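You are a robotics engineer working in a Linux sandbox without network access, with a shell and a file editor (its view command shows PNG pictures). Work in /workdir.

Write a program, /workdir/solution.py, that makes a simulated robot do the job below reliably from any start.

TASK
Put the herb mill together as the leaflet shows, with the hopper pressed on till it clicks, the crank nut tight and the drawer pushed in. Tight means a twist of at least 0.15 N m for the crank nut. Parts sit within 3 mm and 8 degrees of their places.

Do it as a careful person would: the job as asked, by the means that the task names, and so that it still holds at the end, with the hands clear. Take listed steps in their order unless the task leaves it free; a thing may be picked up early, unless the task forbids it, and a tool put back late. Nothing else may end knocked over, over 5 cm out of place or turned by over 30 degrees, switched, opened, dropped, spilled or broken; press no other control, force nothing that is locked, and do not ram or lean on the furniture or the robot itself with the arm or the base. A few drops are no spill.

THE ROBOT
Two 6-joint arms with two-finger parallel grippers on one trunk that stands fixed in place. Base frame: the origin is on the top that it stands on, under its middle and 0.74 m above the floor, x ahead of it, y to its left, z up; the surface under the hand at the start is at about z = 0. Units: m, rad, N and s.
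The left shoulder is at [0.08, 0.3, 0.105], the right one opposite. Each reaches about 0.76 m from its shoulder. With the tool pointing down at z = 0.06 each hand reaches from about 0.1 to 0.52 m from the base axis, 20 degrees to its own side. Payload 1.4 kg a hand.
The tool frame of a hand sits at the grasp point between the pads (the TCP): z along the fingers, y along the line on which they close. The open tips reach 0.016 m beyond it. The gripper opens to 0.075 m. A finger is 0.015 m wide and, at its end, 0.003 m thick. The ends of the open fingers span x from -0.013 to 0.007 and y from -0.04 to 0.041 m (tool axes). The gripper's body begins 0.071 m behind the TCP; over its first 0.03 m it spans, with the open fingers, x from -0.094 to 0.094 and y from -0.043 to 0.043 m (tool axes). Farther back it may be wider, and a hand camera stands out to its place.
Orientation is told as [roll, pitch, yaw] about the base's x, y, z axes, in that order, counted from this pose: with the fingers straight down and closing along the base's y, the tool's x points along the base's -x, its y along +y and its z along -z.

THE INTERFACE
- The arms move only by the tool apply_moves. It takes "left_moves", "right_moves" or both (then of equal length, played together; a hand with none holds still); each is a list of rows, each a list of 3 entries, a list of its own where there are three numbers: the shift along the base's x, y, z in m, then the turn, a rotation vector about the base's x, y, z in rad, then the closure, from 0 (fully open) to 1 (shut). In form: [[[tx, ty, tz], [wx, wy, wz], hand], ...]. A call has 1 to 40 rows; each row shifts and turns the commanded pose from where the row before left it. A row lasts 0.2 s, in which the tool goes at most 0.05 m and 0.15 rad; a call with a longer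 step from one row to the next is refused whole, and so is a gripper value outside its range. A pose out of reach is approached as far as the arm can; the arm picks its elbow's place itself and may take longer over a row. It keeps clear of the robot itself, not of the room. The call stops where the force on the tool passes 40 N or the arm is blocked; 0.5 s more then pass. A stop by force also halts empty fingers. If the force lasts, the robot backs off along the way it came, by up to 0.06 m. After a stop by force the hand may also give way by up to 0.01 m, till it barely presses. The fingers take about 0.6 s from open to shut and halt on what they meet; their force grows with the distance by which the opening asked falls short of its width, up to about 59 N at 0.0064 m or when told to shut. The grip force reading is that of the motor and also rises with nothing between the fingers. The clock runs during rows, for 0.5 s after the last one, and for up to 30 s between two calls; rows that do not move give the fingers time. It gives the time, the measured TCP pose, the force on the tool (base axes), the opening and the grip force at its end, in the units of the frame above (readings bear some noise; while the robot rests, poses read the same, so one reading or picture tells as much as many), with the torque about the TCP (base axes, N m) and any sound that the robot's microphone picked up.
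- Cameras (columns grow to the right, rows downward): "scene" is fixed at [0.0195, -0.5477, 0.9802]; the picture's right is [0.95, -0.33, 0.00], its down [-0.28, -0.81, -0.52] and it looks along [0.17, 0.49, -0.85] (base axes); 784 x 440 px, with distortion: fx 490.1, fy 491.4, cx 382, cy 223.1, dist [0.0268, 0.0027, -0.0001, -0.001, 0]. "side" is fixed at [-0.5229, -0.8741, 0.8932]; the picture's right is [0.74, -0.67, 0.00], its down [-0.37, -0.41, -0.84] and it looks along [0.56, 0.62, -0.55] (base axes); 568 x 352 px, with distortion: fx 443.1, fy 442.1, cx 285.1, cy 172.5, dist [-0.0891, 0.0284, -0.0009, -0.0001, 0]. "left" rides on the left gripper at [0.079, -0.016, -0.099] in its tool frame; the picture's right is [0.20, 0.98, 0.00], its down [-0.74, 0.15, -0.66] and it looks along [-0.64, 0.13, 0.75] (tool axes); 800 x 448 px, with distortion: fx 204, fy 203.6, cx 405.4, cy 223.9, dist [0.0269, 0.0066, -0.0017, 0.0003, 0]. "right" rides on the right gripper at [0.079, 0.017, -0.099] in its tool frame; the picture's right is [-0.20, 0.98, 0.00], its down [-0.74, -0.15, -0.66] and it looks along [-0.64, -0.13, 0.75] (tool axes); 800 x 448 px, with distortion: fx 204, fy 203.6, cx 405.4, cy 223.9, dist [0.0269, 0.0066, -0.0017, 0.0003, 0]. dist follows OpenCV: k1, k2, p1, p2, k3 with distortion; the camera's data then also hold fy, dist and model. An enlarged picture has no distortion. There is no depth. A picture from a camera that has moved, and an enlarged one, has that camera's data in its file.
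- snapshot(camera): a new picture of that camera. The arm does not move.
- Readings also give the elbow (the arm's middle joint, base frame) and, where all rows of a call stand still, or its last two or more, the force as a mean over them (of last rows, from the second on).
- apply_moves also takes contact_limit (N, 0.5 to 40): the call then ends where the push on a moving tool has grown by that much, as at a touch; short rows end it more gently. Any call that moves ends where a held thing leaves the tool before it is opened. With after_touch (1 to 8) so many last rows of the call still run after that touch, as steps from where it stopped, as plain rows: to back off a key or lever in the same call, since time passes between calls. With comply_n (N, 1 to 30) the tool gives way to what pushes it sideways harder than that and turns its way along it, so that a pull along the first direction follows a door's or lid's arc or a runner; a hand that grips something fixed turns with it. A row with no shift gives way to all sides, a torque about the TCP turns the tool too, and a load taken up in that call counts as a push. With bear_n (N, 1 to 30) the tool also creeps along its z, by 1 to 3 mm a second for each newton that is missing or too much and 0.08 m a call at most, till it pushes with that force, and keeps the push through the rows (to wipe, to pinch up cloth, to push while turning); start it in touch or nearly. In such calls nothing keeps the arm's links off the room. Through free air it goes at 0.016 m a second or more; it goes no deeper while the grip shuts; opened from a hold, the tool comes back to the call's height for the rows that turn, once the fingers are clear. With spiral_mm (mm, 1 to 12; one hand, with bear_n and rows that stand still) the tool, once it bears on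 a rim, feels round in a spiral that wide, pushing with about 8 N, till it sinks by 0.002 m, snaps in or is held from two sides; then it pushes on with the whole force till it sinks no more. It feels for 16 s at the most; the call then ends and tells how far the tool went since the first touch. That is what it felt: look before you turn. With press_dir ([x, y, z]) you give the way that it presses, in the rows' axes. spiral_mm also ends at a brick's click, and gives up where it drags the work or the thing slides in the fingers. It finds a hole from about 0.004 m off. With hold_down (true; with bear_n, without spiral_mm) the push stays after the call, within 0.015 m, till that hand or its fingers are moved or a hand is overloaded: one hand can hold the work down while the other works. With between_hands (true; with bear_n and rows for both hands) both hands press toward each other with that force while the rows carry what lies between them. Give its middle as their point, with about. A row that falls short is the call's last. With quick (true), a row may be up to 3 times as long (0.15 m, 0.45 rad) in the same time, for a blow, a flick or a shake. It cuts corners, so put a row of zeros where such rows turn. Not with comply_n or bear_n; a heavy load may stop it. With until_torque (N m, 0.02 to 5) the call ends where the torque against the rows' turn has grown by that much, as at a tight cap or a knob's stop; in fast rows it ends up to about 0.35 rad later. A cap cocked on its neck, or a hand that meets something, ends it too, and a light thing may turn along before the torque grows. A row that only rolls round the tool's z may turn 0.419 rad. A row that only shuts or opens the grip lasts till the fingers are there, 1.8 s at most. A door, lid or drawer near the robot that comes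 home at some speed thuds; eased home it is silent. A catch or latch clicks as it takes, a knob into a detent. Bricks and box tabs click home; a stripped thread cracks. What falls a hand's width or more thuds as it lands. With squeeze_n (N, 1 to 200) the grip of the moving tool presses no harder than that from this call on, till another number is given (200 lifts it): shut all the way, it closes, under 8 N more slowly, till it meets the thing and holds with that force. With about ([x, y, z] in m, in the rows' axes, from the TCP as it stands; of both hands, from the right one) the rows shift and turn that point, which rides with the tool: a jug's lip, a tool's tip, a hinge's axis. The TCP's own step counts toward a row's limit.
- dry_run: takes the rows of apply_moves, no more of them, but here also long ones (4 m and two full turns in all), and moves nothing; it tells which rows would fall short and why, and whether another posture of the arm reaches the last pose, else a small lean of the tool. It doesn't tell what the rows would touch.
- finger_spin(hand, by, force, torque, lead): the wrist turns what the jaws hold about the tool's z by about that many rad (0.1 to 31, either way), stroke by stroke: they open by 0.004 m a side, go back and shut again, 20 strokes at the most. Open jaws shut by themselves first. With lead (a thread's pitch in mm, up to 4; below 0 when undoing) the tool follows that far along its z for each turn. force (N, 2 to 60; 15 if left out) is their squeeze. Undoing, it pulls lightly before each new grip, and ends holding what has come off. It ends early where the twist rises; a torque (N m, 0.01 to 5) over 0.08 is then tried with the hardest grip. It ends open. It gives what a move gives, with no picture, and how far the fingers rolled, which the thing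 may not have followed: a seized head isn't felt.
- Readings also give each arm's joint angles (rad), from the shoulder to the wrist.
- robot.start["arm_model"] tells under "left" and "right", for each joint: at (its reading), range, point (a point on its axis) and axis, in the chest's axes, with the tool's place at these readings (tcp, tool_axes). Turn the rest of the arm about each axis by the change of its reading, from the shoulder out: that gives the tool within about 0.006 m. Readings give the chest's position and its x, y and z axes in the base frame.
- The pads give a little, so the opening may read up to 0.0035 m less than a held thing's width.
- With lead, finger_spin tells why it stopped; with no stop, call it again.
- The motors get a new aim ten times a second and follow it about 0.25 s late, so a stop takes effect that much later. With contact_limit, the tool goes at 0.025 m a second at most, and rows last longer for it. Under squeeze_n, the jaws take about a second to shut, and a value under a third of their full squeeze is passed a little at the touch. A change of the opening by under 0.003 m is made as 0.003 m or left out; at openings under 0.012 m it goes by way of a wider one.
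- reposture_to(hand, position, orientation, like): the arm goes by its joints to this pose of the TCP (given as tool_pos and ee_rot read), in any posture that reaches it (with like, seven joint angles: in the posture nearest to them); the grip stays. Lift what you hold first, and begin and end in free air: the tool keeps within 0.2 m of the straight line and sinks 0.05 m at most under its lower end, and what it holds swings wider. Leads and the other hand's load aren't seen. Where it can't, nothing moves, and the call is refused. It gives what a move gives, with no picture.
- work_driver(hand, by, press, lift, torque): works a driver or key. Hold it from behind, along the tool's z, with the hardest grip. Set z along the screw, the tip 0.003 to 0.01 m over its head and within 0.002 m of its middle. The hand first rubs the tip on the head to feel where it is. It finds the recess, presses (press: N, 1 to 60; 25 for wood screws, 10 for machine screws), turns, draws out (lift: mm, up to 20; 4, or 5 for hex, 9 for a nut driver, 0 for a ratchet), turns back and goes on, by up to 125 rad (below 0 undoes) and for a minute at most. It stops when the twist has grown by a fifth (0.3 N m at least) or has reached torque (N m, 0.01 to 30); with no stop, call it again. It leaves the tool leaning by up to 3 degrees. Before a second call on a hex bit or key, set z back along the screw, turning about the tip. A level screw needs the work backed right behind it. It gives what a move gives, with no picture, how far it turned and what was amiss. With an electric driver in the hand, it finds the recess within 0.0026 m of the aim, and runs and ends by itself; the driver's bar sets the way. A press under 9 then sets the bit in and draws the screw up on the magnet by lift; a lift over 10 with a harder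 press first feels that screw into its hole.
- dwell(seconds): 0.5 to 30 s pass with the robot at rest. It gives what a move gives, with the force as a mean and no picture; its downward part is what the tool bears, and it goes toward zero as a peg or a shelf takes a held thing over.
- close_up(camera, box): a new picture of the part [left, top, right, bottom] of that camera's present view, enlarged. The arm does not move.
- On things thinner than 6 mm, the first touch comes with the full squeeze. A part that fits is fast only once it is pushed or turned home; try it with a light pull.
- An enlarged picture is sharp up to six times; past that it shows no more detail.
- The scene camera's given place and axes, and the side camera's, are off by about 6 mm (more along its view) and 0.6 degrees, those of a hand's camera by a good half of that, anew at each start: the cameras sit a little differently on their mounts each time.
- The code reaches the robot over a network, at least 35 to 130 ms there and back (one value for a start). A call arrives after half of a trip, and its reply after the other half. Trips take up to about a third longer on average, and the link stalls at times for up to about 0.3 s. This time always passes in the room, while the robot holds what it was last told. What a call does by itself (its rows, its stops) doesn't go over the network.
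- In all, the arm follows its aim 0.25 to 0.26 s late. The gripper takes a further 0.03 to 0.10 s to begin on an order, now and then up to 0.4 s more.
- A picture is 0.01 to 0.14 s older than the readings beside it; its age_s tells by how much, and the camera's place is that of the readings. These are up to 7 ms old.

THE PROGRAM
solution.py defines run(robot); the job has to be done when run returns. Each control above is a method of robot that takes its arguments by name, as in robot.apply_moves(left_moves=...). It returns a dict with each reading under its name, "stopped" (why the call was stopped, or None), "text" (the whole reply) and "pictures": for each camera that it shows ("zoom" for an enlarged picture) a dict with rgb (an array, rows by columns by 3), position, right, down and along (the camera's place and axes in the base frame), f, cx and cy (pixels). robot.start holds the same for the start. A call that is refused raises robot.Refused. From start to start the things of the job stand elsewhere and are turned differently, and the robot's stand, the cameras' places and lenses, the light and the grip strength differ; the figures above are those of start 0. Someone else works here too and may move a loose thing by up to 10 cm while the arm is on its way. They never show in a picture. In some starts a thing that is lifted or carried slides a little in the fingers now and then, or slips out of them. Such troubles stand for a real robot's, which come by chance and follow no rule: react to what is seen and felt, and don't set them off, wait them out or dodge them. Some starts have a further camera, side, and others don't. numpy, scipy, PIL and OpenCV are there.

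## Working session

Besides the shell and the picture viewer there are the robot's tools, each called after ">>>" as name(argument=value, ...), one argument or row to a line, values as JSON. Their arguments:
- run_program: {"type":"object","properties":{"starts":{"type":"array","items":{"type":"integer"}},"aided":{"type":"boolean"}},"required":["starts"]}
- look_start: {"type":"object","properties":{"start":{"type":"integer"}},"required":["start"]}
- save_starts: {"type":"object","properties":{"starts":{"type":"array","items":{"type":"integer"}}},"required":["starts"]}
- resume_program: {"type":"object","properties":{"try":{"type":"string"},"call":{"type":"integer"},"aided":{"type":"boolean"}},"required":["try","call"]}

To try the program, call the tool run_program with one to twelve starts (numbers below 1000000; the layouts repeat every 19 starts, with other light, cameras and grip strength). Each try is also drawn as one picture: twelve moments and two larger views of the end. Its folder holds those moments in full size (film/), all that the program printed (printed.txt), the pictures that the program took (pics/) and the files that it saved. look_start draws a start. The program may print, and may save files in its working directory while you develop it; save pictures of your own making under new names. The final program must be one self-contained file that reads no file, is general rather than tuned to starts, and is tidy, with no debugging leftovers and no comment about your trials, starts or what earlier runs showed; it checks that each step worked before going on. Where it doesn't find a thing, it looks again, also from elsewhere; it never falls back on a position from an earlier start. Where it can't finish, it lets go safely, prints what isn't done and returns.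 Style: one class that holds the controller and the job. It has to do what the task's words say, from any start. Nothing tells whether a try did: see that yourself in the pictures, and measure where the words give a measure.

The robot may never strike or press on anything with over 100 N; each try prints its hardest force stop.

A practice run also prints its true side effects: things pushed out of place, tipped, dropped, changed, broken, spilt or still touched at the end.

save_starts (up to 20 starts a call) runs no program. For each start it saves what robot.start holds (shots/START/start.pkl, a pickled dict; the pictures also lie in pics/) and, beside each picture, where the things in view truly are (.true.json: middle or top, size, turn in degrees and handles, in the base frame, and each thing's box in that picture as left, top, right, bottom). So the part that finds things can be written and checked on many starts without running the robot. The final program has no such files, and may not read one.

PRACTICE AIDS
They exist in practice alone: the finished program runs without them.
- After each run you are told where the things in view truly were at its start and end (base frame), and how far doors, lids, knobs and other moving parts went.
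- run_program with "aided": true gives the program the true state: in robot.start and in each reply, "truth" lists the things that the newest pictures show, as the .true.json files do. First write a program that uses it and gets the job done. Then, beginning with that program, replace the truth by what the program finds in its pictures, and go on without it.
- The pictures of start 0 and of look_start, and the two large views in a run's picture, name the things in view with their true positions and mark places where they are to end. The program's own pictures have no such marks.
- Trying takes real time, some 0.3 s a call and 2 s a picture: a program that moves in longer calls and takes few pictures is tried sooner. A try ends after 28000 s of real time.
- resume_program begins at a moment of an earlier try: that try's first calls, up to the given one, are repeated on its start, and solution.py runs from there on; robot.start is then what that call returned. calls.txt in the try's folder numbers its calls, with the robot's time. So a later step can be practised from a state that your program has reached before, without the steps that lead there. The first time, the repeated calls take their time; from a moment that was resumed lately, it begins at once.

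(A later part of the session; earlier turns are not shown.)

```bash
cd /workdir; cat src/c_vision.py src/d_search.py
```

```text
# ---------------------------------------------------------------- pictures

def make_view(picture):
    rgb = np.asarray(picture["rgb"])
    pose = pose_from(picture["position"], np.transpose([picture[key] for key in ("right", "down", "along")]))
    return Record(rgb=rgb, image=np.sqrt(rgb.astype(np.float32) + 4) * 16, pose=pose, size=np.array(rgb.shape[1::-1]),
                  focal=np.array([picture["f"], picture.get("fy", picture["f"])]), dist=picture.get("dist"),
                  centre=np.array([picture["cx"], picture["cy"]]), layers={})


def through_lens(view, local):
    """Pixels of points in the camera's frame."""
    depth = np.maximum(local[..., Z], 1e-3)
    x, y = local[..., X] / depth, local[..., Y] / depth
    if view.dist is not None:
        k1, k2, p1, p2, k3 = view.dist
        r2 = x * x + y * y
        capped = np.minimum(r2, 6)
        gain = 1 + capped * (k1 + capped * (k2 + capped * k3)) + 2 * (p1 * y + p2 * x)
        x, y = x * gain + p2 * r2, y * gain + p1 * r2
    return np.stack([x * view.focal[0] + view.centre[0], y * view.focal[1] + view.centre[1]], -1)


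def pixels(view, points):
    return through_lens(view, moved(inverse(view.pose), points))


def in_picture(view, uv, margin=3):
    return ((uv > margin) & (uv < view.size - 1 - margin)).all(-1)


def sample(image, uv):
    uv = np.clip(uv, -9, 9999).astype(np.float32)
    return cv2.remap(image, uv[..., 0], uv[..., 1], cv2.INTER_LINEAR, borderMode=cv2.BORDER_REPLICATE)


def blurred(view, sigma):
    if sigma not in view.layers:
        view.layers[sigma] = cv2.GaussianBlur(view.image, (0, 0), sigma)
    return view.layers[sigma]


def likeness(colours, paint):
    """How well colours fit a paint, from 0 to 1."""
    red, green, blue = np.moveaxis(2 * np.log(colours), -1, 0)
    redness, blueness, limits = red - green, red + blue - 2 * green, PAINTS[paint]
    within = np.minimum(np.minimum(redness - limits[..., 0], limits[..., 1] - redness),
                        np.minimum(blueness - limits[..., 2], limits[..., 3] - blueness))
    return np.clip(.5 + within / .08, 0, 1)


def evidence(view, level):
    """Where edges of eight directions and each paint lie near, at 2 ** level pixels to the cell."""
    if ("cells", level) not in view.layers:
        if level == 1:
            image = cv2.resize(blurred(view, .7), None, fx=.5, fy=.5, interpolation=cv2.INTER_AREA)
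            gx, gy = (cv2.Sobel(image, -1, *order) / 4 for order in ((1, 0), (0, 1)))
            xx, yy, xy = (gx * gx).sum(2), (gy * gy).sum(2), (gx * gy).sum(2)
            strength = np.clip((np.sqrt(np.hypot(xx - yy, 2 * xy)) - 4) / 14, 0, 1)
            doubled = np.arctan2(2 * xy, xx - yy)
            cells = [strength * np.clip(np.cos(doubled - i * np.float32(PI / 4)) * 2.5 - 1.3, 0, 1) for i in range(8)]
            cells += [likeness(image, paint) for paint in range(len(PAINTS))]
        else:
            evidence(view, level - 1)
            cells = [np.ascontiguousarray(cv2.dilate(cell, np.ones((2, 2)), anchor=(0, 0))[::2, ::2])
                     for cell in view.layers["cells", level - 1]]
        view.layers["cells", level] = cells
    if ("near", level) not in view.layers:
        view.layers["near", level] = np.array([
            (cv2.blur(cv2.dilate(cell, np.ones((3, 3))), (3, 3)) * 2 + cv2.GaussianBlur(cell, (3, 3), 0)) / 2.6
            for cell in view.layers["cells", level]])
    return view.layers["near", level]


def cast(eye, targets, faces):
    """For the ray through each target, the first face it meets and how near: 1 at the target, 0 for none."""
    a, b, c = (faces - eye).astype(np.float32).swapaxes(0, 1)
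    planes = np.cross(b, c), np.cross(c, a), np.cross(a, b)
    volume = (planes[0] * a).sum(1, keepdims=True)
    volume[np.abs(volume) < 1e-13] = np.inf
    u, v, w = ((targets - eye).astype(np.float32) @ (plane / volume).T for plane in planes)
    nearness = (u + v + w) * (np.minimum(np.minimum(u, v), w) >= 0)
    first = nearness.argmax(1)
    return first, nearness[np.arange(len(first)), first]


def outline(shape, eye):
    """Points and tangents of the shape's edges and of its outline as seen from the eye."""
    points, tangents = [shape.points], [shape.tangents]
    for pose, (r0, z0, r1, z1, count) in shape.cones:
        x, y, z = moved(inverse(pose), eye)
        cosine = (r0 + (r1 - r0) * (z - z0) / (z1 - z0)) / (np.hypot(x, y) + 1e-9)
        for side in (1, -1) if abs(cosine) < .98 else ():
            angle = np.arctan2(y, x) + side * np.arccos(cosine)
            a, b = moved(pose, [(r * np.cos(angle), r * np.sin(angle), h) for r, h in ((r0, z0), (r1, z1))])
            points.append(a + np.outer((np.arange(count) + .5) / count, b - a))
            tangents.append(np.tile(unit(b - a), (count, 1)))
    return np.concatenate(points), np.concatenate(tangents)


def visible_marks(view, shape, pose, cover, most):
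    """The shape's edge points that the view should show past the cover, with the paints on their two sides."""
    eye = moved(inverse(pose), view.pose[:3, 3])
    points, tangents = outline(shape, eye)
    local = moved(inverse(view.pose) @ pose, points)
    keep = in_picture(view, through_lens(view, local)) & (local[:, Z] > .02)
    keep = np.flatnonzero(keep & (np.abs((unit(points - eye) * tangents).sum(1)) < .95))
    count, keep = len(keep), keep[thinned(len(keep), 2 * most)]
    if not count:
        return None
    points, tangents = points[keep], tangents[keep]
    away = norm(points - eye, axis=1)
    faces = np.concatenate([shape.faces, moved(inverse(pose), cover.reshape(-1, 3)).reshape(-1, 3, 3)])
    clear = cast(eye, points, faces)[1] * (1 - .0012 / away) < 1
    if clear.sum() < 12:
        return None
    points, tangents, away = points[clear], tangents[clear], away[clear]
    scale = view.focal[0] / np.median(local[keep, Z])
    aside = max(.0007, 2 / scale)
    across = unit(np.cross(tangents, points - eye)) * aside
    sides = []
    for side in (-1, 1):
        face, nearness = cast(eye, points + side * across, shape.faces)
        sides.append(np.where(nearness > .8, shape.paints[face], ANY))
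    return Record(points=points, tangents=tangents, sides=np.array(sides), scale=scale, aside=aside * scale,
                  count=count * clear.mean())


def projected_marks(view, marks, pose):
    """The marks' pixels and normals, and how far they move along these for a twist of the pose."""
    points = moved(pose, marks.points)
    uv, *stepped = pixels(view, points + np.vstack([np.zeros(3), np.eye(3) * 1e-6])[:, None])
    slopes = (np.stack(stepped, -1) - uv[..., None]) / 1e-6
    along = unit(np.einsum("nij,nj->ni", slopes, marks.tangents @ pose[:3, :3].T))
    normals = along[:, ::-1] * [1, -1]
    pull = np.einsum("ni,nij->nj", normals, slopes)
    return uv, normals, np.c_[pull, np.cross(points - pose[:3, 3], pull)]


def find_edges(view, marks, uv, normals, reach):
    """The offset along each normal to the likeliest edge within about reach pixels, and its quality."""
    step = max(.5, reach / 6)
    offsets = np.arange(-20, 21) * step
    image = blurred(view, .7 if step < 1 else 1.2 if step < 2.5 else 2.5)
    line = uv[:, None] + offsets[:, None] * normals[:, None]
    along = normals[:, None, ::-1] * [-1, 1] * np.clip(1.5 * step, 1.5, 4)
    profile = sum(sample(image, line + k * along) for k in (-1, 0, 1)) / 3
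    span = 2 if step < .8 else 1
    contrast = norm(np.roll(profile, -span, 1) - np.roll(profile, span, 1), axis=2)
    quality = contrast ** 2 / (contrast ** 2 + 81) * (.8 + .2 * contrast / (contrast[:, 3:-3].max(1, keepdims=True) + 1e-6))
    quality *= (contrast >= np.roll(contrast, 1, 1)) & (contrast > np.roll(contrast, -1, 1))
    aside = int(np.clip(round(marks.aside / step), 2, 8))
    for side, paints in zip((-1, 1), marks.sides):
        quality *= .35 + .65 * np.roll(likeness(profile, paints[:, None]), -side * aside, 1)
    best = (quality * np.exp(-.5 * (offsets / reach) ** 2))[:, 5:-5].argmax(1) + 5
    rows = np.arange(len(best))
    a, b, c = (contrast[rows, best + k] for k in (-1, 0, 1))
    fraction = np.clip(.5 * (a - c) / np.minimum(a - 2 * b + c, -1e-6), -.5, .5)
    return offsets[best] + step * fraction, quality[rows, best] * in_picture(view, uv)


def rough_poses(view, marks, pose, covariance, rng):
    """The few best poses of a coarse-to-fine random search within the covariance, and their blur in pixels."""
    _, normals, slopes = projected_marks(view, marks, pose)
    root = np.linalg.cholesky(covariance)
    _, widths, axes = np.linalg.svd(slopes @ root / np.sqrt(len(slopes)), full_matrices=False)
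    if widths[0] < 2:
        return [pose], 2 * widths[0]
    top = next(level for level in range(1, 7) if np.prod(np.maximum(1, 3 * widths / 2 ** level)) < 2500 or level == 6)
    few = thinned(len(normals), 70)
    direction = np.round(np.arctan2(normals[few, 1], normals[few, 0]) / PI * 8).astype(int) % 8
    channels = np.vstack([direction, 8 + marks.sides[:, few]])
    to_twist = (root @ axes.T * (widths > .5)).T

    def rate(guesses, level):
        cells = evidence(view, level)
        uv = through_lens(view, moved(inverse(view.pose) @ nudged(pose, guesses @ to_twist), marks.points[few]))
        column, row = (np.clip((uv[..., k] + .5) / 2 ** level, 0, cells.shape[2 - k] - 1).astype(int) for k in (0, 1))
        edge, left, right = (cells[channel, row, column] for channel in channels)
        return ((.2 + edge) * (.3 + left) * (.3 + right)).mean(-1) / 2 - .003 * (guesses ** 2).sum(-1)

    def distinct(guesses, rating, apart, count):
        chosen = []
        for _ in range(count):
            chosen.append(guesses[rating.argmax()])
            rating = np.where(norm((guesses - chosen[-1]) * widths, axis=1) < apart, -np.inf, rating)
            if rating.max() < rate(chosen[0][None], level)[0] * .7:
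                break
        return np.array(chosen)

    level = top
    guesses = rng.normal(size=(int(np.clip(3 * np.prod(np.maximum(1, 3 * widths / 2 ** top)), 200, 4000)), 6))
    guesses *= np.clip(widths / 2 ** top, .3, 1.2) * (widths > .5)
    guesses[0] = 0
    seeds = distinct(guesses, rate(guesses, top), 1.5 * 2 ** top, 10)
    for level in np.repeat(range(top, 0, -1), 2):
        steps = rng.normal(size=(len(seeds), 50, 6)) * np.minimum(.5, .45 * 2 ** level / (widths + 1e-9)) * (widths > .5)
        steps[:, 0] = 0
        rating = rate(seeds[:, None] + steps, level)
        seeds, rating = seeds + steps[np.arange(len(seeds)), rating.argmax(1)], rating.max(1)
    return nudged(pose, distinct(seeds, rating, 4, 3) @ to_twist), 5


def refine(view, marks, pose, prior, covariance, reaches):
    """Draws the marks onto the picture's edges, held by the prior pose and its covariance."""
    stiffness = np.linalg.inv(covariance)
    for reach in reaches:
        uv, normals, slopes = projected_marks(view, marks, pose)
        errors, quality = find_edges(view, marks, uv, normals, reach)
        weights = quality / (reach ** 2 + (1.5 * errors) ** 2) * min(1, 150 / len(errors))
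        information = slopes.T @ (slopes * weights[:, None])
        pull = slopes.T @ (weights * errors) + stiffness @ twist_between(pose, prior)
        pose = nudged(pose, np.linalg.solve(information + stiffness, pull))
    twist = twist_between(prior, pose)
    return Record(pose=pose, information=information, marks=marks, surprise=twist @ stiffness @ twist,
                  score=np.mean(quality * np.exp(-.5 * (errors / reaches[-1]) ** 2)))


def match(view, shape, pose, covariance, cover, rng):
    """The best fit of a shape near a pose, or None where the view doesn't show it.

    The fit's covariance is the given one, widened by what the model's own errors allow.
    """
    marks = visible_marks(view, shape, pose, cover, 160)
    if marks is None:
        return None
    points = moved(pose, marks.points)
    middle = points.mean(0)
    ray, vague = middle - view.pose[:3, 3], .00012 + .2 / marks.scale
    share = vague / np.sqrt(points.var(0).sum())
    carry = lever(pose[:3, 3] - middle)
    covariance = covariance + carry @ block_diag(np.eye(3) * vague ** 2 + np.outer(ray, ray) * share ** 2,
                                                 np.eye(3) * share ** 2) @ carry.T
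    fine = max(1, .00022 * marks.scale)
    starts, blur = rough_poses(view, marks, pose, covariance, rng)
    reaches = np.geomspace(max(blur, 2 * fine), 1.3 * fine, 4)
    fit = max((refine(view, marks, start, pose, covariance, reaches) for start in starts), key=merit)
    marks = visible_marks(view, shape, fit.pose, cover, 260)
    if marks is None:
        return None
    fit = refine(view, marks, fit.pose, pose, covariance, fine * np.array([2.5, 1.8, 1.3, 1, 1]))
    fit.covariance = covariance
    return fit


def merit(fit):
    return -1 if fit is None else fit.score - .003 * fit.surprise



def support(fit):
    """How much of the picture's edges a fit explains, less those that it claims in vain."""
    return -np.inf if fit is None else (merit(fit) - .2) * fit.marks.count


def heading_support(view, key, poses, cover):
    """How well the edges of a key, such as a lug or a square shank, show at each of the poses."""
    ratings = np.zeros(len(poses))
    for i, pose in enumerate(poses):
        if marks := visible_marks(view, key, pose, cover, 100):
            reach = max(1.5, .0004 * marks.scale)
            errors, quality = find_edges(view, marks, *projected_marks(view, marks, pose)[:2], reach)
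            ratings[i] = (np.mean(quality * np.exp(-.5 * (errors / reach) ** 2)) - .2) * marks.count
    return ratings

# ---------------------------------------------------------------- searching the bench

CELL, LAYER = .004, .008
AREA = np.meshgrid(np.arange(-68, 92) * CELL, np.arange(-136, 136) * CELL, indexing="ij")


def bench_guess(views):
    """Where the two boards lie, from their colour against the table's."""
    outer = np.array([(x, y) for x in (-1, -.5, 0, .5, 1) for y in (-1, -.5, 0, .5, 1) if 1 in (abs(x), abs(y))])
    probes = [np.vstack([outer * (BOARD_HALF + margin) + [0, side * BOARD_OFFSET] for side in (1, -1)])
              for margin in (-.02, .02)]
    x, y, yaw = every(np.arange(.28, .42, .01), np.arange(-.25, .4, .01), [-.05, 0, .05])
    poses = shift(x, y, 0) @ turn(Z, yaw)
    rating = np.zeros(len(poses))
    for view in views:
        board, green = (likeness(blurred(view, 1.2), paint) for paint in (BOARD, GREEN))
        for points, sign in zip(probes, (1, -1)):
            uv = pixels(view, moved(poses, np.c_[points, np.zeros(len(points))]))
            rating += sign * (sample(board - green, uv) * in_picture(view, uv)).sum(1)
    return poses[rating.argmax()]


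def blot(view, faces):
    """Marks where faces hide the bench in a view."""
    hidden = np.zeros(view.hidden.shape, np.uint8)
    for face in moved(inverse(view.pose), faces):
        ahead = [a + (b - a) * np.clip((.01 - a[Z]) / (b[Z] - a[Z] + 1e-9), 0, 1) if a[Z] < .01 else a
                 for a in face for b in face if b[Z] >= .01]
        if ahead:
            cv2.fillConvexPoly(hidden, cv2.convexHull(through_lens(view, np.array(ahead)).astype(np.int32)), 1)
    view.hidden = np.maximum(view.hidden, cv2.dilate(hidden, np.ones((7, 7))))


def colour_volume(views, bench, paints, height):
    """How like each paint the cells over the bench look in the views; for ANY, how rich in edges."""
    points = np.stack(np.broadcast_arrays(*AREA, np.arange(0, height + LAYER, LAYER)[:, None, None]), -1)
    points[..., Z] += ground_height(points)
    sums = {paint: np.zeros(points.shape[:3], np.float32) for paint in paints}
    weights = np.full(points.shape[:3], .3, np.float32)
    for view in views:
        eye, image = view.pose[:3, 3], blurred(view, .7)
        edges = norm(cv2.morphologyEx(image, cv2.MORPH_GRADIENT, np.ones((3, 3))), axis=2)
        for rim in pixels(view, moved(bench, BOARD_RIMS)):
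            cv2.polylines(edges, np.stack([rim[:-1], rim[1:]], 1)[in_picture(view, rim[1:])].astype(np.int32), False, 0, 7)
        maps = {paint: likeness(image, paint) for paint in paints} | {ANY: cv2.blur(np.clip(edges / 20 - .5, 0, 1), (3, 3))}
        for k, layer in enumerate(moved(bench, points)):
            uv, away = pixels(view, layer), norm(eye - layer, axis=-1)
            weight = np.float32((1 - sample(view.hidden, uv)) * in_picture(view, uv) * np.minimum(1, .0015 * view.focal[0] / away)
                                * np.clip(2 * (eye[Z] - layer[..., Z]) / away - .4, 0, 1))
            for paint in paints:
                sums[paint][k] += weight * sample(maps[paint], uv)
            weights[k] += weight
    return {paint: (sums[paint] / weights) ** 1.5 for paint in paints}


def colour_probes(shape):
    """Points on the shape with their paints and a positive weight, and points round it with a negative one."""
    points, paints = surface_points(shape, 300)
    eyes = [(0, 0, 9), (7, 0, 9), (-7, 0, 9), (0, 7, 9), (0, -7, 9)]
    seen = sum(cast(np.array(eye), points, shape.faces)[1] < 1.00005 for eye in eyes)
    keep = np.flatnonzero(seen >= 2)
    keep = keep[thinned(len(keep), 36)]
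    around = np.random.default_rng(0).uniform(points.min(0) - [.02, .02, 0], points.max(0) + [.02, .02, 0], (900, 3))
    gaps = cdist(around[:, :2], points[:, :2]).min(1)
    around = around[(gaps > .009) & (gaps < .018)][:36]
    nearest = keep[cdist(around, points[keep]).argmin(1)]
    weights = np.r_[np.full(len(keep), 1 / len(keep)), np.full(len(around), -.8 / len(around))]
    return np.vstack([points[keep], around]), np.r_[paints[keep], paints[nearest]], weights


def sweep(colours, shape):
    """For each cell of the bench, how well the shape fits the colours there at its best heading."""
    points, paints, weights = colour_probes(shape)
    rows, columns = AREA[0].shape
    pad = int(norm(points[:, :2], axis=1).max() / CELL) + 2
    padded = {paint: np.pad(volume, ((0, 1), (pad, pad), (pad, pad))) for paint, volume in colours.items()}
    best = np.full((rows, columns), -1.)
    for pose in turn(Z, np.arange(24) * PI / 12):
        cells = np.round(moved(pose, points) / [CELL, CELL, LAYER]).astype(int) + [pad, pad, 0]
        best = np.maximum(best, sum(np.float32(weight) * padded[paint][k, i:i + rows, j:j + columns]
                                    for (i, j, k), paint, weight in zip(cells, paints, weights)))
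    return best


def likely_places(views, bench, shapes, count):
    """The places on the bench where one of the shapes is likeliest to lie, best first."""
    height = max(shape.faces[..., Z].max() for shape in shapes)
    colours = colour_volume(views, bench, set(shapes[0].paints), height)
    rating, places = np.max([sweep(colours, shape) for shape in shapes], 0), []
    for _ in range(count):
        x, y = (axis.flat[rating.argmax()] for axis in AREA)
        places.append(moved(bench, [x, y, ground_height(np.array([x, y]))]))
        rating[np.hypot(AREA[0] - x, AREA[1] - y) < .03] = -np.inf
    return places


def looking_postures(rng):
    """A stock of arm postures to take pictures from."""
    joints = rng.uniform([-2, -1, .7, -.2, -.6, -1.8], [2, 1.1, 2.4, 1.1, .6, 1.8], (60000, 6))
    joints[:, 3] = PI - joints[:, 1:4].sum(1)
    joints = joints[joint_room(joints) > .12]
    tools = arm_frames(joints)[-1]
    return joints[(tools[:, Z, 3] > .05) & (tools[:, Z, 3] < .36) & (norm(tools[:, :2, 3], axis=1) > .17)]


def in_sight(cameras, points):
    """Which points each pose of a hand camera has in its picture, and not behind its own hand."""
    x, y, z = np.moveaxis(moved(inverse(cameras), points), -1, 0)
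    return (np.abs(x) < 1.5 * z) & (np.abs(y) < .95 * z) & ((y < -.2 * z) | (np.abs(x) > z))
```

```bash
cd /workdir; cat src/e_parts.py src/f_state.py src/g_motion.py
```

```text
# ---------------------------------------------------------------- the parts

TALLEST_PART = .125
REST = np.array([0, -.55, 1.75, 1.3, 0, 0])
ARMS_APART = .08
LEAST_MERIT, GOOD_MERIT = .25, .36
ROUND = 24
PAD, OPENING, LIFT, HOVER = .009, .018, .03, .012
APPROACH = shift(0, 0, -.04)
UPRIGHT, UPSIDE_DOWN, LYING = np.eye(4), turn(Y, PI), turn(Y, PI / 2)


def grips(centres, headings, tilts):
    """Tool poses in a part's frame that have the pads on a centre, by heading and by tilt about the closing line."""
    which, angle, tilt = every(range(len(centres)), np.radians(headings), np.radians(tilts))
    return shift(np.array(centres)[which]) @ turn(Z, angle) @ turn(Y, -tilt) @ FINGERS_DOWN @ shift(0, 0, -PAD)


def part(shape, folds, rests, holds, width, seat, gates=(), way=UP):
    """A part: how many headings round its axis are alike, the ways it can lie, its grips and their width,
    its seat in the base's frame, and the way out of there.

    Each gate is a narrow on the way in: how far from the seat, the part that forms it, and the play it leaves.
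    """
    corners = shape.faces.reshape(-1, 3)
    middle = (corners.min(0) + corners.max(0)) / 2
    rests = [shift(0, 0, -moved(rest, corners - middle)[:, Z].min()) @ rest @ shift(-middle) for rest in rests]
    return Record(shape=shape, hull=outposts(shape, 20), middle=middle, size=norm(corners - middle, axis=1).max(),
                  folds=folds, likes=turn(Z, np.arange(folds) * 2 * PI / folds), rests=rests,
                  grips=holds, width=width, seat=shift(seat), gates=gates, way=np.array(way))


TILTS, ALL_TILTS = np.arange(-45, 61, 7.5), np.arange(-180, 180, 7.5)
PARTS = {
    "base": part(base_shape(), 1, [UPRIGHT], grips([(0, 0, .069)], range(0, 360, 15), TILTS), .062, (0, 0, 0)),
    "ring": part(ring_shape(), 2, [UPRIGHT, UPSIDE_DOWN, turn(X, PI / 2)],
                 grips([(0, 0, .021)], range(0, 180, 15), ALL_TILTS), .047, (0, 0, .058), [(.0115, "base", .0008)]),
    "spindle": part(spindle_shape(), ROUND, [UPRIGHT, turn(Y, 1.693)],
                    grips([(0, 0, .072), (0, 0, .055)], [0], ALL_TILTS), .0116, (0, 0, .0492),
                    [(.033, "base", .004), (.021, "base", .002), (.005, "base", .001)]),
    "hopper": part(hopper_shape(), ROUND, [UPRIGHT, UPSIDE_DOWN, turn(Y, 1.35)],
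                   grips([(0, .0433, .056)], [0, 180], ALL_TILTS), .0034, (0, 0, .058),
                   [(.104, "spindle", .008), (.066, "spindle", .003), (.041, "spindle", .002), (.0115, "base", .001)]),
    "bush": part(bush_shape(), ROUND, [UPRIGHT, UPSIDE_DOWN, LYING],
                 grips([(0, 0, .017), (0, 0, .013)], [0], ALL_TILTS), .023, (0, 0, .097),
                 [(.065, "spindle", .0015), (.051, "spindle", .001), (.0397, "spindle", .001), (.0077, "hopper", .001)]),
    "lid": part(lid_shape(), ROUND, [UPRIGHT, UPSIDE_DOWN], grips([(0, 0, .021)], [0], TILTS), .025, (0, 0, .1125),
                [(.0497, "spindle", .0015), (.0357, "spindle", .001), (.0242, "spindle", .001)]),
    "crank": part(crank_shape(), 1, [UPRIGHT, turn(X, PI / 2), turn(X, -PI / 2)],
                  grips([(0, 0, .011)], [0, 180], TILTS), .0224, (0, 0, .1367),
                  [(.0255, "spindle", .0008), (.0115, "spindle", .0006)]),
    "nut": part(nut_shape(), ROUND, [UPRIGHT, UPSIDE_DOWN, LYING], grips([(0, 0, .012)], [0], ALL_TILTS), .025,
                (0, 0, .1487), [(.0135, "spindle", .0006)]),
    "drawer": part(drawer_shape(), 1, [UPRIGHT], grips([(0, -.0348, .026)], [0, 180], TILTS), .008, (0, -.0192, .012),
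                   [(.0873, "base", .001)], (0, -1, 0)),
}
HUB_PRESSES, HUB_GAP = grips([(0, 0, .0497)], [0], TILTS[TILTS > 0]) @ shift(-.006, 0, PAD - .014), .019
SEARCH_ORDER = ("base", "drawer", "hopper", "lid", "crank", "ring", "nut", "bush", "spindle")
LOOKALIKES = {"hopper": ["lid"], "lid": ["hopper"], "nut": ["bush"], "bush": ["nut"]}


def first_guesses(part):
    """Poses over the origin to match a part from, each with the doubt in its heading."""
    for rest in part.rests:
        folds = part.folds if abs(rest[Z, Z]) > .99 else 1
        if folds == ROUND:
            yield rest, .001
        else:
            yield from ((turn(Z, angle) @ rest, .2) for angle in np.arange(0, 2 * PI / folds - .01, PI / 6))

# ---------------------------------------------------------------- the builder

class Setback(Exception):
    """A step went wrong in a way that another try may mend."""


class MillBuilder:
    """Keeps track of the arms and the things, moves the arms, and builds the mill."""

    def __init__(self, robot):
        self.robot, self.rng = robot, np.random.default_rng(0)
        self.postures = looking_postures(self.rng)
        self.things, self.doubt = {}, np.zeros((0, 0))
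        self.lenses, self.fitted = {}, ["base"]
        for side in SIDES:
            self.put(side + " foot", FEET[side], spread(.005, .004, .003, .008, .012, .001))
            hand = self.put(side, np.eye(4), spread(*np.repeat([.03, DRIFT, .02, .0015], 6)))
            hand.parent, hand.flaws = side + " foot", np.r_[np.zeros(18), BACKLASH].reshape(4, 6)
            hand.reading = self.joints_read(side, robot.start)
            hand.aim, hand.sense, hand.closure = hand.reading, np.zeros(6), 0.
            hand.droop, hand.lag = np.zeros(6), LAG
        self.read(robot.start)
        for eye in (*SIDES, "scene"):
            lens = self.lenses[eye] = make_view(robot.start["pictures"][eye])
            shift_error, turn_error, parent = (.003, .007, eye) if eye in SIDES else (.008, .012, None)
            lens.mount = self.put(eye + " camera", lens.pose, spread(*[shift_error] * 3, *[turn_error] * 3), parent).pose

    # ------------------------------------------------------------ the filter

    def put(self, name, pose, covariance, parent=None, shape=None):
        """Starts afresh on a thing at a pose in the room; from now on it rides with the parent."""
        if name not in self.things:
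            size = len(self.doubt)
            self.things[name] = Record(at=slice(size, size + len(covariance)), twists=np.eye(6), shape=None)
            self.doubt = block_diag(self.doubt, covariance)
        thing, frame = self.things[name], self.pose(parent)
        thing.pose, thing.parent, thing.shape = inverse(frame) @ pose, parent, shape or thing.shape
        self.doubt[thing.at], self.doubt[:, thing.at] = 0, 0
        self.loosen(name, covariance)
        return thing

    def loosen(self, name, covariance):
        """Adds doubt, given in the room's axes, to a thing that may have shifted."""
        thing = self.things[name]
        axes = np.kron(np.eye(len(covariance) // 3), self.pose(thing.parent)[:3, :3])
        self.doubt[thing.at, thing.at] += axes.T @ covariance @ axes

    def pose(self, name):
        return np.eye(4) if name is None else self.pose(self.things[name].parent) @ self.things[name].pose

    def slopes(self, name, point):
        """How the filter's state twists a thing about a point."""
        if name is None:
            return np.zeros((6, len(self.doubt)))
        thing = self.things[name]
        slopes = self.slopes(thing.parent, point)
        axes = np.kron(np.eye(2), self.pose(thing.parent)[:3, :3])
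        slopes[:, thing.at] += lever(point - self.pose(name)[:3, 3]) @ axes @ thing.twists
        return slopes

    def against(self, name, other):
        """The slopes and the covariance of a thing's pose against another thing."""
        point = self.pose(name)[:3, 3]
        slopes = self.slopes(name, point) - self.slopes(other, point)
        return slopes, slopes @ self.doubt @ slopes.T + 1e-12 * np.eye(6)

    def absorb(self, name, camera, fit):
        """Takes a match into the filter."""
        gain = self.doubt @ self.against(name, camera)[0].T
        change = gain @ np.linalg.solve(fit.covariance, twist_between(self.pose(name), fit.pose))
        self.doubt -= gain @ np.linalg.solve(np.eye(6) + fit.information @ fit.covariance, fit.information) @ gain.T
        self.doubt = (self.doubt + self.doubt.T) / 2
        for key, thing in self.things.items():
            if key in SIDES:
                thing.flaws = thing.flaws + change[thing.at].reshape(4, 6)
                self.refresh(thing)
            else:
                thing.pose = nudged(thing.pose, change[thing.at])

    @staticmethod
    def flaw_shares(joints, sense):
        """How much a joint's offset, drift, sag and backlash each add to its reading."""
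        return np.array([np.ones(6), np.ones(6), overhang(joints), sense])

    def refresh(self, hand):
        shares = self.flaw_shares(hand.reading, hand.sense)
        hand.joints = hand.reading + (shares * hand.flaws).sum(0)
        frames = arm_frames(hand.joints)
        hand.pose, hand.twists = frames[-1], np.tile(joint_twists(frames), 4) * shares.ravel()

    @staticmethod
    def joints_read(side, reply):
        tool = pose_from(reply[side + "_tool_pos"], Rotation.from_euler("xyz", reply[side + "_ee_rot"]).as_matrix())
        return arm_joints(inverse(FEET[side]) @ tool @ FINGERS_DOWN)

    def follow(self, side, reading):
        """Takes in an arm's joints. The farther it has moved, the more of their drift is new."""
        hand = self.things[side]
        kept = np.exp(-norm(reading - hand.reading) / .6)
        drift = slice(hand.at.start + 6, hand.at.start + 12)
        self.doubt[drift] *= kept
        self.doubt[:, drift] *= kept
        self.doubt[drift, drift] += (1 - kept ** 2) * DRIFT ** 2 * np.eye(6)
        hand.flaws[1] *= kept
        hand.reading = reading
        self.refresh(hand)

    def read(self, reply):
        for side in SIDES:
            hand = self.things[side]
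            hand.gap = max(0, reply[side + "_finger_gap"])
            hand.shape = joined(*finger_shapes(hand.gap))
            self.follow(side, self.joints_read(side, reply))

    def held_by(self, side):
        return next((name for name in PARTS if name in self.things and self.things[name].parent == side), None)

    def known_things(self):
        return [name for name, thing in self.things.items() if thing.shape and name not in SIDES]

    # ------------------------------------------------------------ moving

    def joints_for(self, side, tools):
        return arm_joints(inverse(self.pose(side + " foot")) @ tools)

    def tools_at(self, side, joints):
        return self.pose(side + " foot") @ arm_frames(joints)[-1]

    def send(self, side, twists, **options):
        """Plays rows on one arm, up to a stop."""
        hand = self.things[side]
        rows = [[twist[:3].tolist(), twist[3:].tolist(), float(hand.closure)] for twist in twists]
        for first in range(0, len(rows), 40):
            for twist in twists[first:first + 40]:
                hand.aim = arm_joints(nudged(arm_frames(hand.aim)[-1], twist))
            reply = self.robot.apply_moves(**{side + "_moves": rows[first:first + 40]}, **options)
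            self.read(reply)
            if reply["stopped"]:
                hand.aim = hand.reading
                break
            if "out of reach" in reply["text"]:
                hand.aim = hand.reading + self.lead(hand, hand.reading)
                raise Setback(f"the {side} arm can't get there")
        return reply

    @staticmethod
    def lead(hand, joints):
        """How far the motors' aim has to lie past the joints, against friction and weight."""
        return hand.droop + hand.sense * (hand.lag + LOAD_LAG * overhang(joints))

    def drive(self, side, path, pace=.75, free=True, **options):
        """Takes an arm along a path of true joint values. Where it moves freely, it learns its lead."""
        hand = self.things[side]
        aim, here, twists = hand.aim, hand.joints, []
        for joints in path:
            moving = np.abs(joints - here) > .0015
            hand.sense = np.where(moving, np.sign(joints - here), hand.sense)
            wanted = joints - (self.flaw_shares(joints, hand.sense) * hand.flaws).sum(0)
            following = np.where(moving, wanted + self.lead(hand, joints), aim)
            twists += list(rows_between(aim, following, pace))
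            aim, here = following, np.where(moving, joints, here)
        driven = aim != hand.aim
        twists[-1:] = np.outer([.6, .3, .1, 0] if len(twists) > 3 else [1, 0], twists[-1])
        reply = self.send(side, twists, **options)
        if reply["stopped"] and free:
            raise Setback(f"the {side} arm was {reply['stopped']}")
        short = (hand.aim - hand.reading - self.lead(hand, hand.reading)) * driven
        if free and np.abs(short).max() > .07:
            raise Setback(f"something is in the {side} arm's way")
        if free:
            hand.droop, hand.lag = hand.droop + .4 * short, hand.lag + .15 * short * hand.sense
        elif not reply["stopped"]:
            hand.droop = hand.droop + .3 * np.clip(short, -.01, .01)
        return reply

    def push(self, side, force, pace=.2):
        """Has a hand press harder by a force, without turning it."""
        hand = self.things[side]
        effort = joint_twists(arm_frames(hand.joints))[:3].T @ force / STIFFNESS
        return self.send(side, np.vstack([rows_between(hand.aim, hand.aim + effort, pace), np.zeros((2, 6))]))

    def line(self, side, goal, step=.01, **options):
        """Takes a hand straight to a pose."""
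        start = self.pose(side)
        twist = twist_between(start, goal)
        count = int(max(norm(twist[:3]), .1 * norm(twist[3:])) / step) + 1
        path = self.joints_for(side, nudged(start, np.outer(np.arange(1, count + 1) / count, twist)))
        if joint_room(path).min() < 0:
            raise Setback(f"the {side} hand can't reach that far")
        return self.drive(side, path, **options)

    def settle(self, side, goal, within=.001):
        """Takes a hand straight to a pose near by, and mends what it falls short of it."""
        for _ in range(4):
            miss = twist_between(self.pose(side), goal)
            if norm(miss[:3]) + .03 * norm(miss[3:]) < within:
                break
            self.line(side, goal, pace=.4)

    def rise(self, side, height):
        """Lifts a hand straight up, leaning it outward where the arm needs that."""
        tool, path = self.pose(side), []
        while tool[Z, 3] < height:
            out = unit((tool[:3, 3] - FEET[side][:3, 3]) * [1, 1, 0])
            choices = nudged(shift(.01 * UP) @ tool, np.outer(np.arange(0, .3, .02), np.r_[0, 0, 0, np.cross(out, UP)]))
            joints = self.joints_for(side, choices)
            best = np.minimum(joint_room(joints), .08).argmax()
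            if joint_room(joints[best]) < -.05:
                break
            tool = choices[best]
            path.append(joints[best])
        if path:
            self.drive(side, path[1::2] + path[-1:])

    def fingers(self, side, gap, **options):
        """Sets the gripper and returns its opening."""
        self.things[side].closure = np.clip(1 - gap / FULL_GAP, 0, 1)
        self.send(side, np.zeros((2, 6)), **options)
        return self.things[side].gap

    def balls(self, side, joints, gap=None, load=None):
        """The centres and radii of balls that fill an arm and its load, and the room that each should have."""
        frames = [self.pose(side + " foot") @ frame for frame in arm_frames(joints)]
        local = hand_balls(self.things[side].gap if gap is None else gap)
        wishes = np.clip(.003 + .2 * (FINGER_TIP - local[:, Z]), 0, .02)
        if load is not None:
            local, wishes = np.vstack([local, np.c_[load, np.zeros(len(load))]]), np.r_[wishes, np.full(len(load), .008)]
        centres = [moved(frames[-1], local[:, :3])] + [moved(frames[joint], [centre]) for joint, *centre, _ in LINK_BALLS]
        return (np.concatenate(centres, -2), np.r_[local[:, 3], [ball[-1] for ball in LINK_BALLS]],
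                np.r_[wishes, np.full(len(LINK_BALLS), .025)])

    def load(self, side):
        """Points that span what a hand holds, in its frame."""
        name = self.held_by(side)
        return moved(self.things[name].pose, PARTS[name].hull) if name else None

    def obstacles(self, *ignored):
        return [(self.pose(name), self.things[name].shape) for name in self.known_things()
                if name not in ignored and self.things[name].parent not in SIDES]

    def apart(self, side, joints, others):
        """For each of an arm's joints, its distance from the other arm at any of that one's."""
        centres, radii, _ = self.balls(side, joints, load=self.load(side))
        theirs, sizes, _ = self.balls(OTHER[side], np.array(others), load=self.load(OTHER[side]))
        mine, few = (np.flatnonzero((size > .015) | (np.arange(len(size)) % 5 == 0)) for size in (radii, sizes))
        between = cdist(centres[:, mine].reshape(-1, 3), theirs[:, few].reshape(-1, 3)) - np.tile(sizes[few], len(theirs))
        return (between.min(1).reshape(len(joints), -1) - radii[mine]).min(1)

    def clearance(self, side, joints, obstacles, gap=None, load=None, margin=0., other=None):
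        """The room round an arm at each of the joints, as a share of what it should have, up to 1.

        Other lists joints of the other arm to keep off. Till the parts are all found, any place may hold one.
        """
        centres, radii, wishes = self.balls(side, joints, gap, load)
        points = centres.reshape(-1, 3)
        if all(name in self.known_things() for name in PARTS):
            room = points[:, Z] - ground_height(moved(inverse(self.pose("bench")), points))
        else:
            room = points[:, Z] - TALLEST_PART * (norm(points[:, :2] - FEET[side][:2, 3], axis=1) > .12)
        for pose, shape in obstacles + [(np.eye(4), STAND)]:
            local = moved(inverse(pose), points)
            near = norm(local, axis=1) < reach_of(shape) + .09
            room[near] = np.minimum(room[near], distance_to(shape, local[near]))
        shares = ((room.reshape(centres.shape[:-1]) - radii) / np.maximum(wishes, margin)).min(-1)
        if other is not None:
            shares = np.minimum(shares, 1 + (self.apart(side, joints, other) - ARMS_APART) / .03)
        return np.minimum(1, shares)

    def route(self, side, goal):
        """A clear path to the joints: straight if that will do, else where two trees of raised postures meet."""
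        start, obstacles = self.things[side].joints, self.obstacles()

        def room(joints):
            return self.clearance(side, joints, obstacles, load=self.load(side), margin=.025,
                                  other=[self.things[OTHER[side]].joints])

        def clear(a, b):
            steps = np.linspace(a, b, int(norm(b - a) / .05) + 5)
            needed = np.minimum.reduce([np.minimum(.8, end - .1 + 2 * norm(steps - joints, axis=1))
                                        for end, joints in zip(ends, (start, goal))])
            return all((room(steps[first::4]) > needed[first::4]).all() for first in (2, 0, 1, 3))

        def shortened(path):
            for _ in range(25):
                ahead = np.r_[0, np.cumsum(norm(np.diff(path, axis=0), axis=1))]
                near, far = np.sort(np.clip(self.rng.uniform(-.2, 1.2, 2), 0, 1)) * ahead[-1]
                a, b = (np.array([np.interp(at, ahead, joint) for joint in path.T]) for at in (near, far))
                if norm(b - a) < far - near - .05 and clear(a, b):
                    path = np.vstack([path[ahead < near], a, b, path[ahead > far]])
            return list(path[1:])

        ends, trees = room(np.array([start, goal])), ([[start]], [[goal]])
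        if ends[1] < 0 or joint_room(goal) < 0:
            return None
        if clear(start, goal):
            return [goal]
        for k in range(150):
            mine, theirs = trees[k % 2], trees[1 - k % 2]
            branch = mine[int(self.rng.random() ** .5 * len(mine))]
            twists = (self.rng.normal(size=(16, 6)) * [1, 1, .7, 5, 5, 5] + [0, 0, .7, 0, 0, 0]) * self.rng.uniform(.01, .06)
            steps = arm_joints(nudged(arm_frames(branch[-1])[-1], twists))
            steps = steps[(joint_room(steps) > .06) & (room(steps) > min(.8, room(branch[-1][None])[0]))]
            if len(steps) and clear(branch[-1], step := steps[0]):
                mine.append(branch + [step])
                facing = min(theirs, key=lambda other: norm(other[-1] - step) + 3 * self.rng.random())
                if clear(step, facing[-1]):
                    return shortened(np.array(mine[-1] + facing[::-1])[::-1 if k % 2 else 1])
        return None

    def travel(self, side, goal):
        self.make_room(side, np.linspace(self.things[side].joints, goal, 8))
        path = self.route(side, goal)
        if path is None:
            self.rise(side, self.pose(side)[Z, 3] + .04)
            path = self.route(side, goal)
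        if path is None:
            raise Setback(f"the {side} arm finds no clear way")
        self.drive(side, path, pace=.45 if self.held_by(side) else .75)

    def rest(self, side, other=None):
        """Draws an arm back over its own side of the bench, and off the given joints of the other arm."""
        choices = REST + np.outer([0, .5, 1, -.5, 1.4, -1], [np.sign(FEET[side][Y, 3]), 0, 0, 0, 0, 0])
        room = self.clearance(side, choices, self.obstacles(), load=self.load(side), margin=.02, other=other)
        for goal in choices[room > .9]:
            if norm(self.things[side].joints - goal) < .1:
                return
            if (path := self.route(side, goal)) is not None:
                self.drive(side, path)
                return

    def make_room(self, side, postures):
        """Has the other arm keep off these joints of an arm."""
        if self.apart(side, postures, [self.things[OTHER[side]].joints]).min() < ARMS_APART:
            self.rest(OTHER[side], postures)
```

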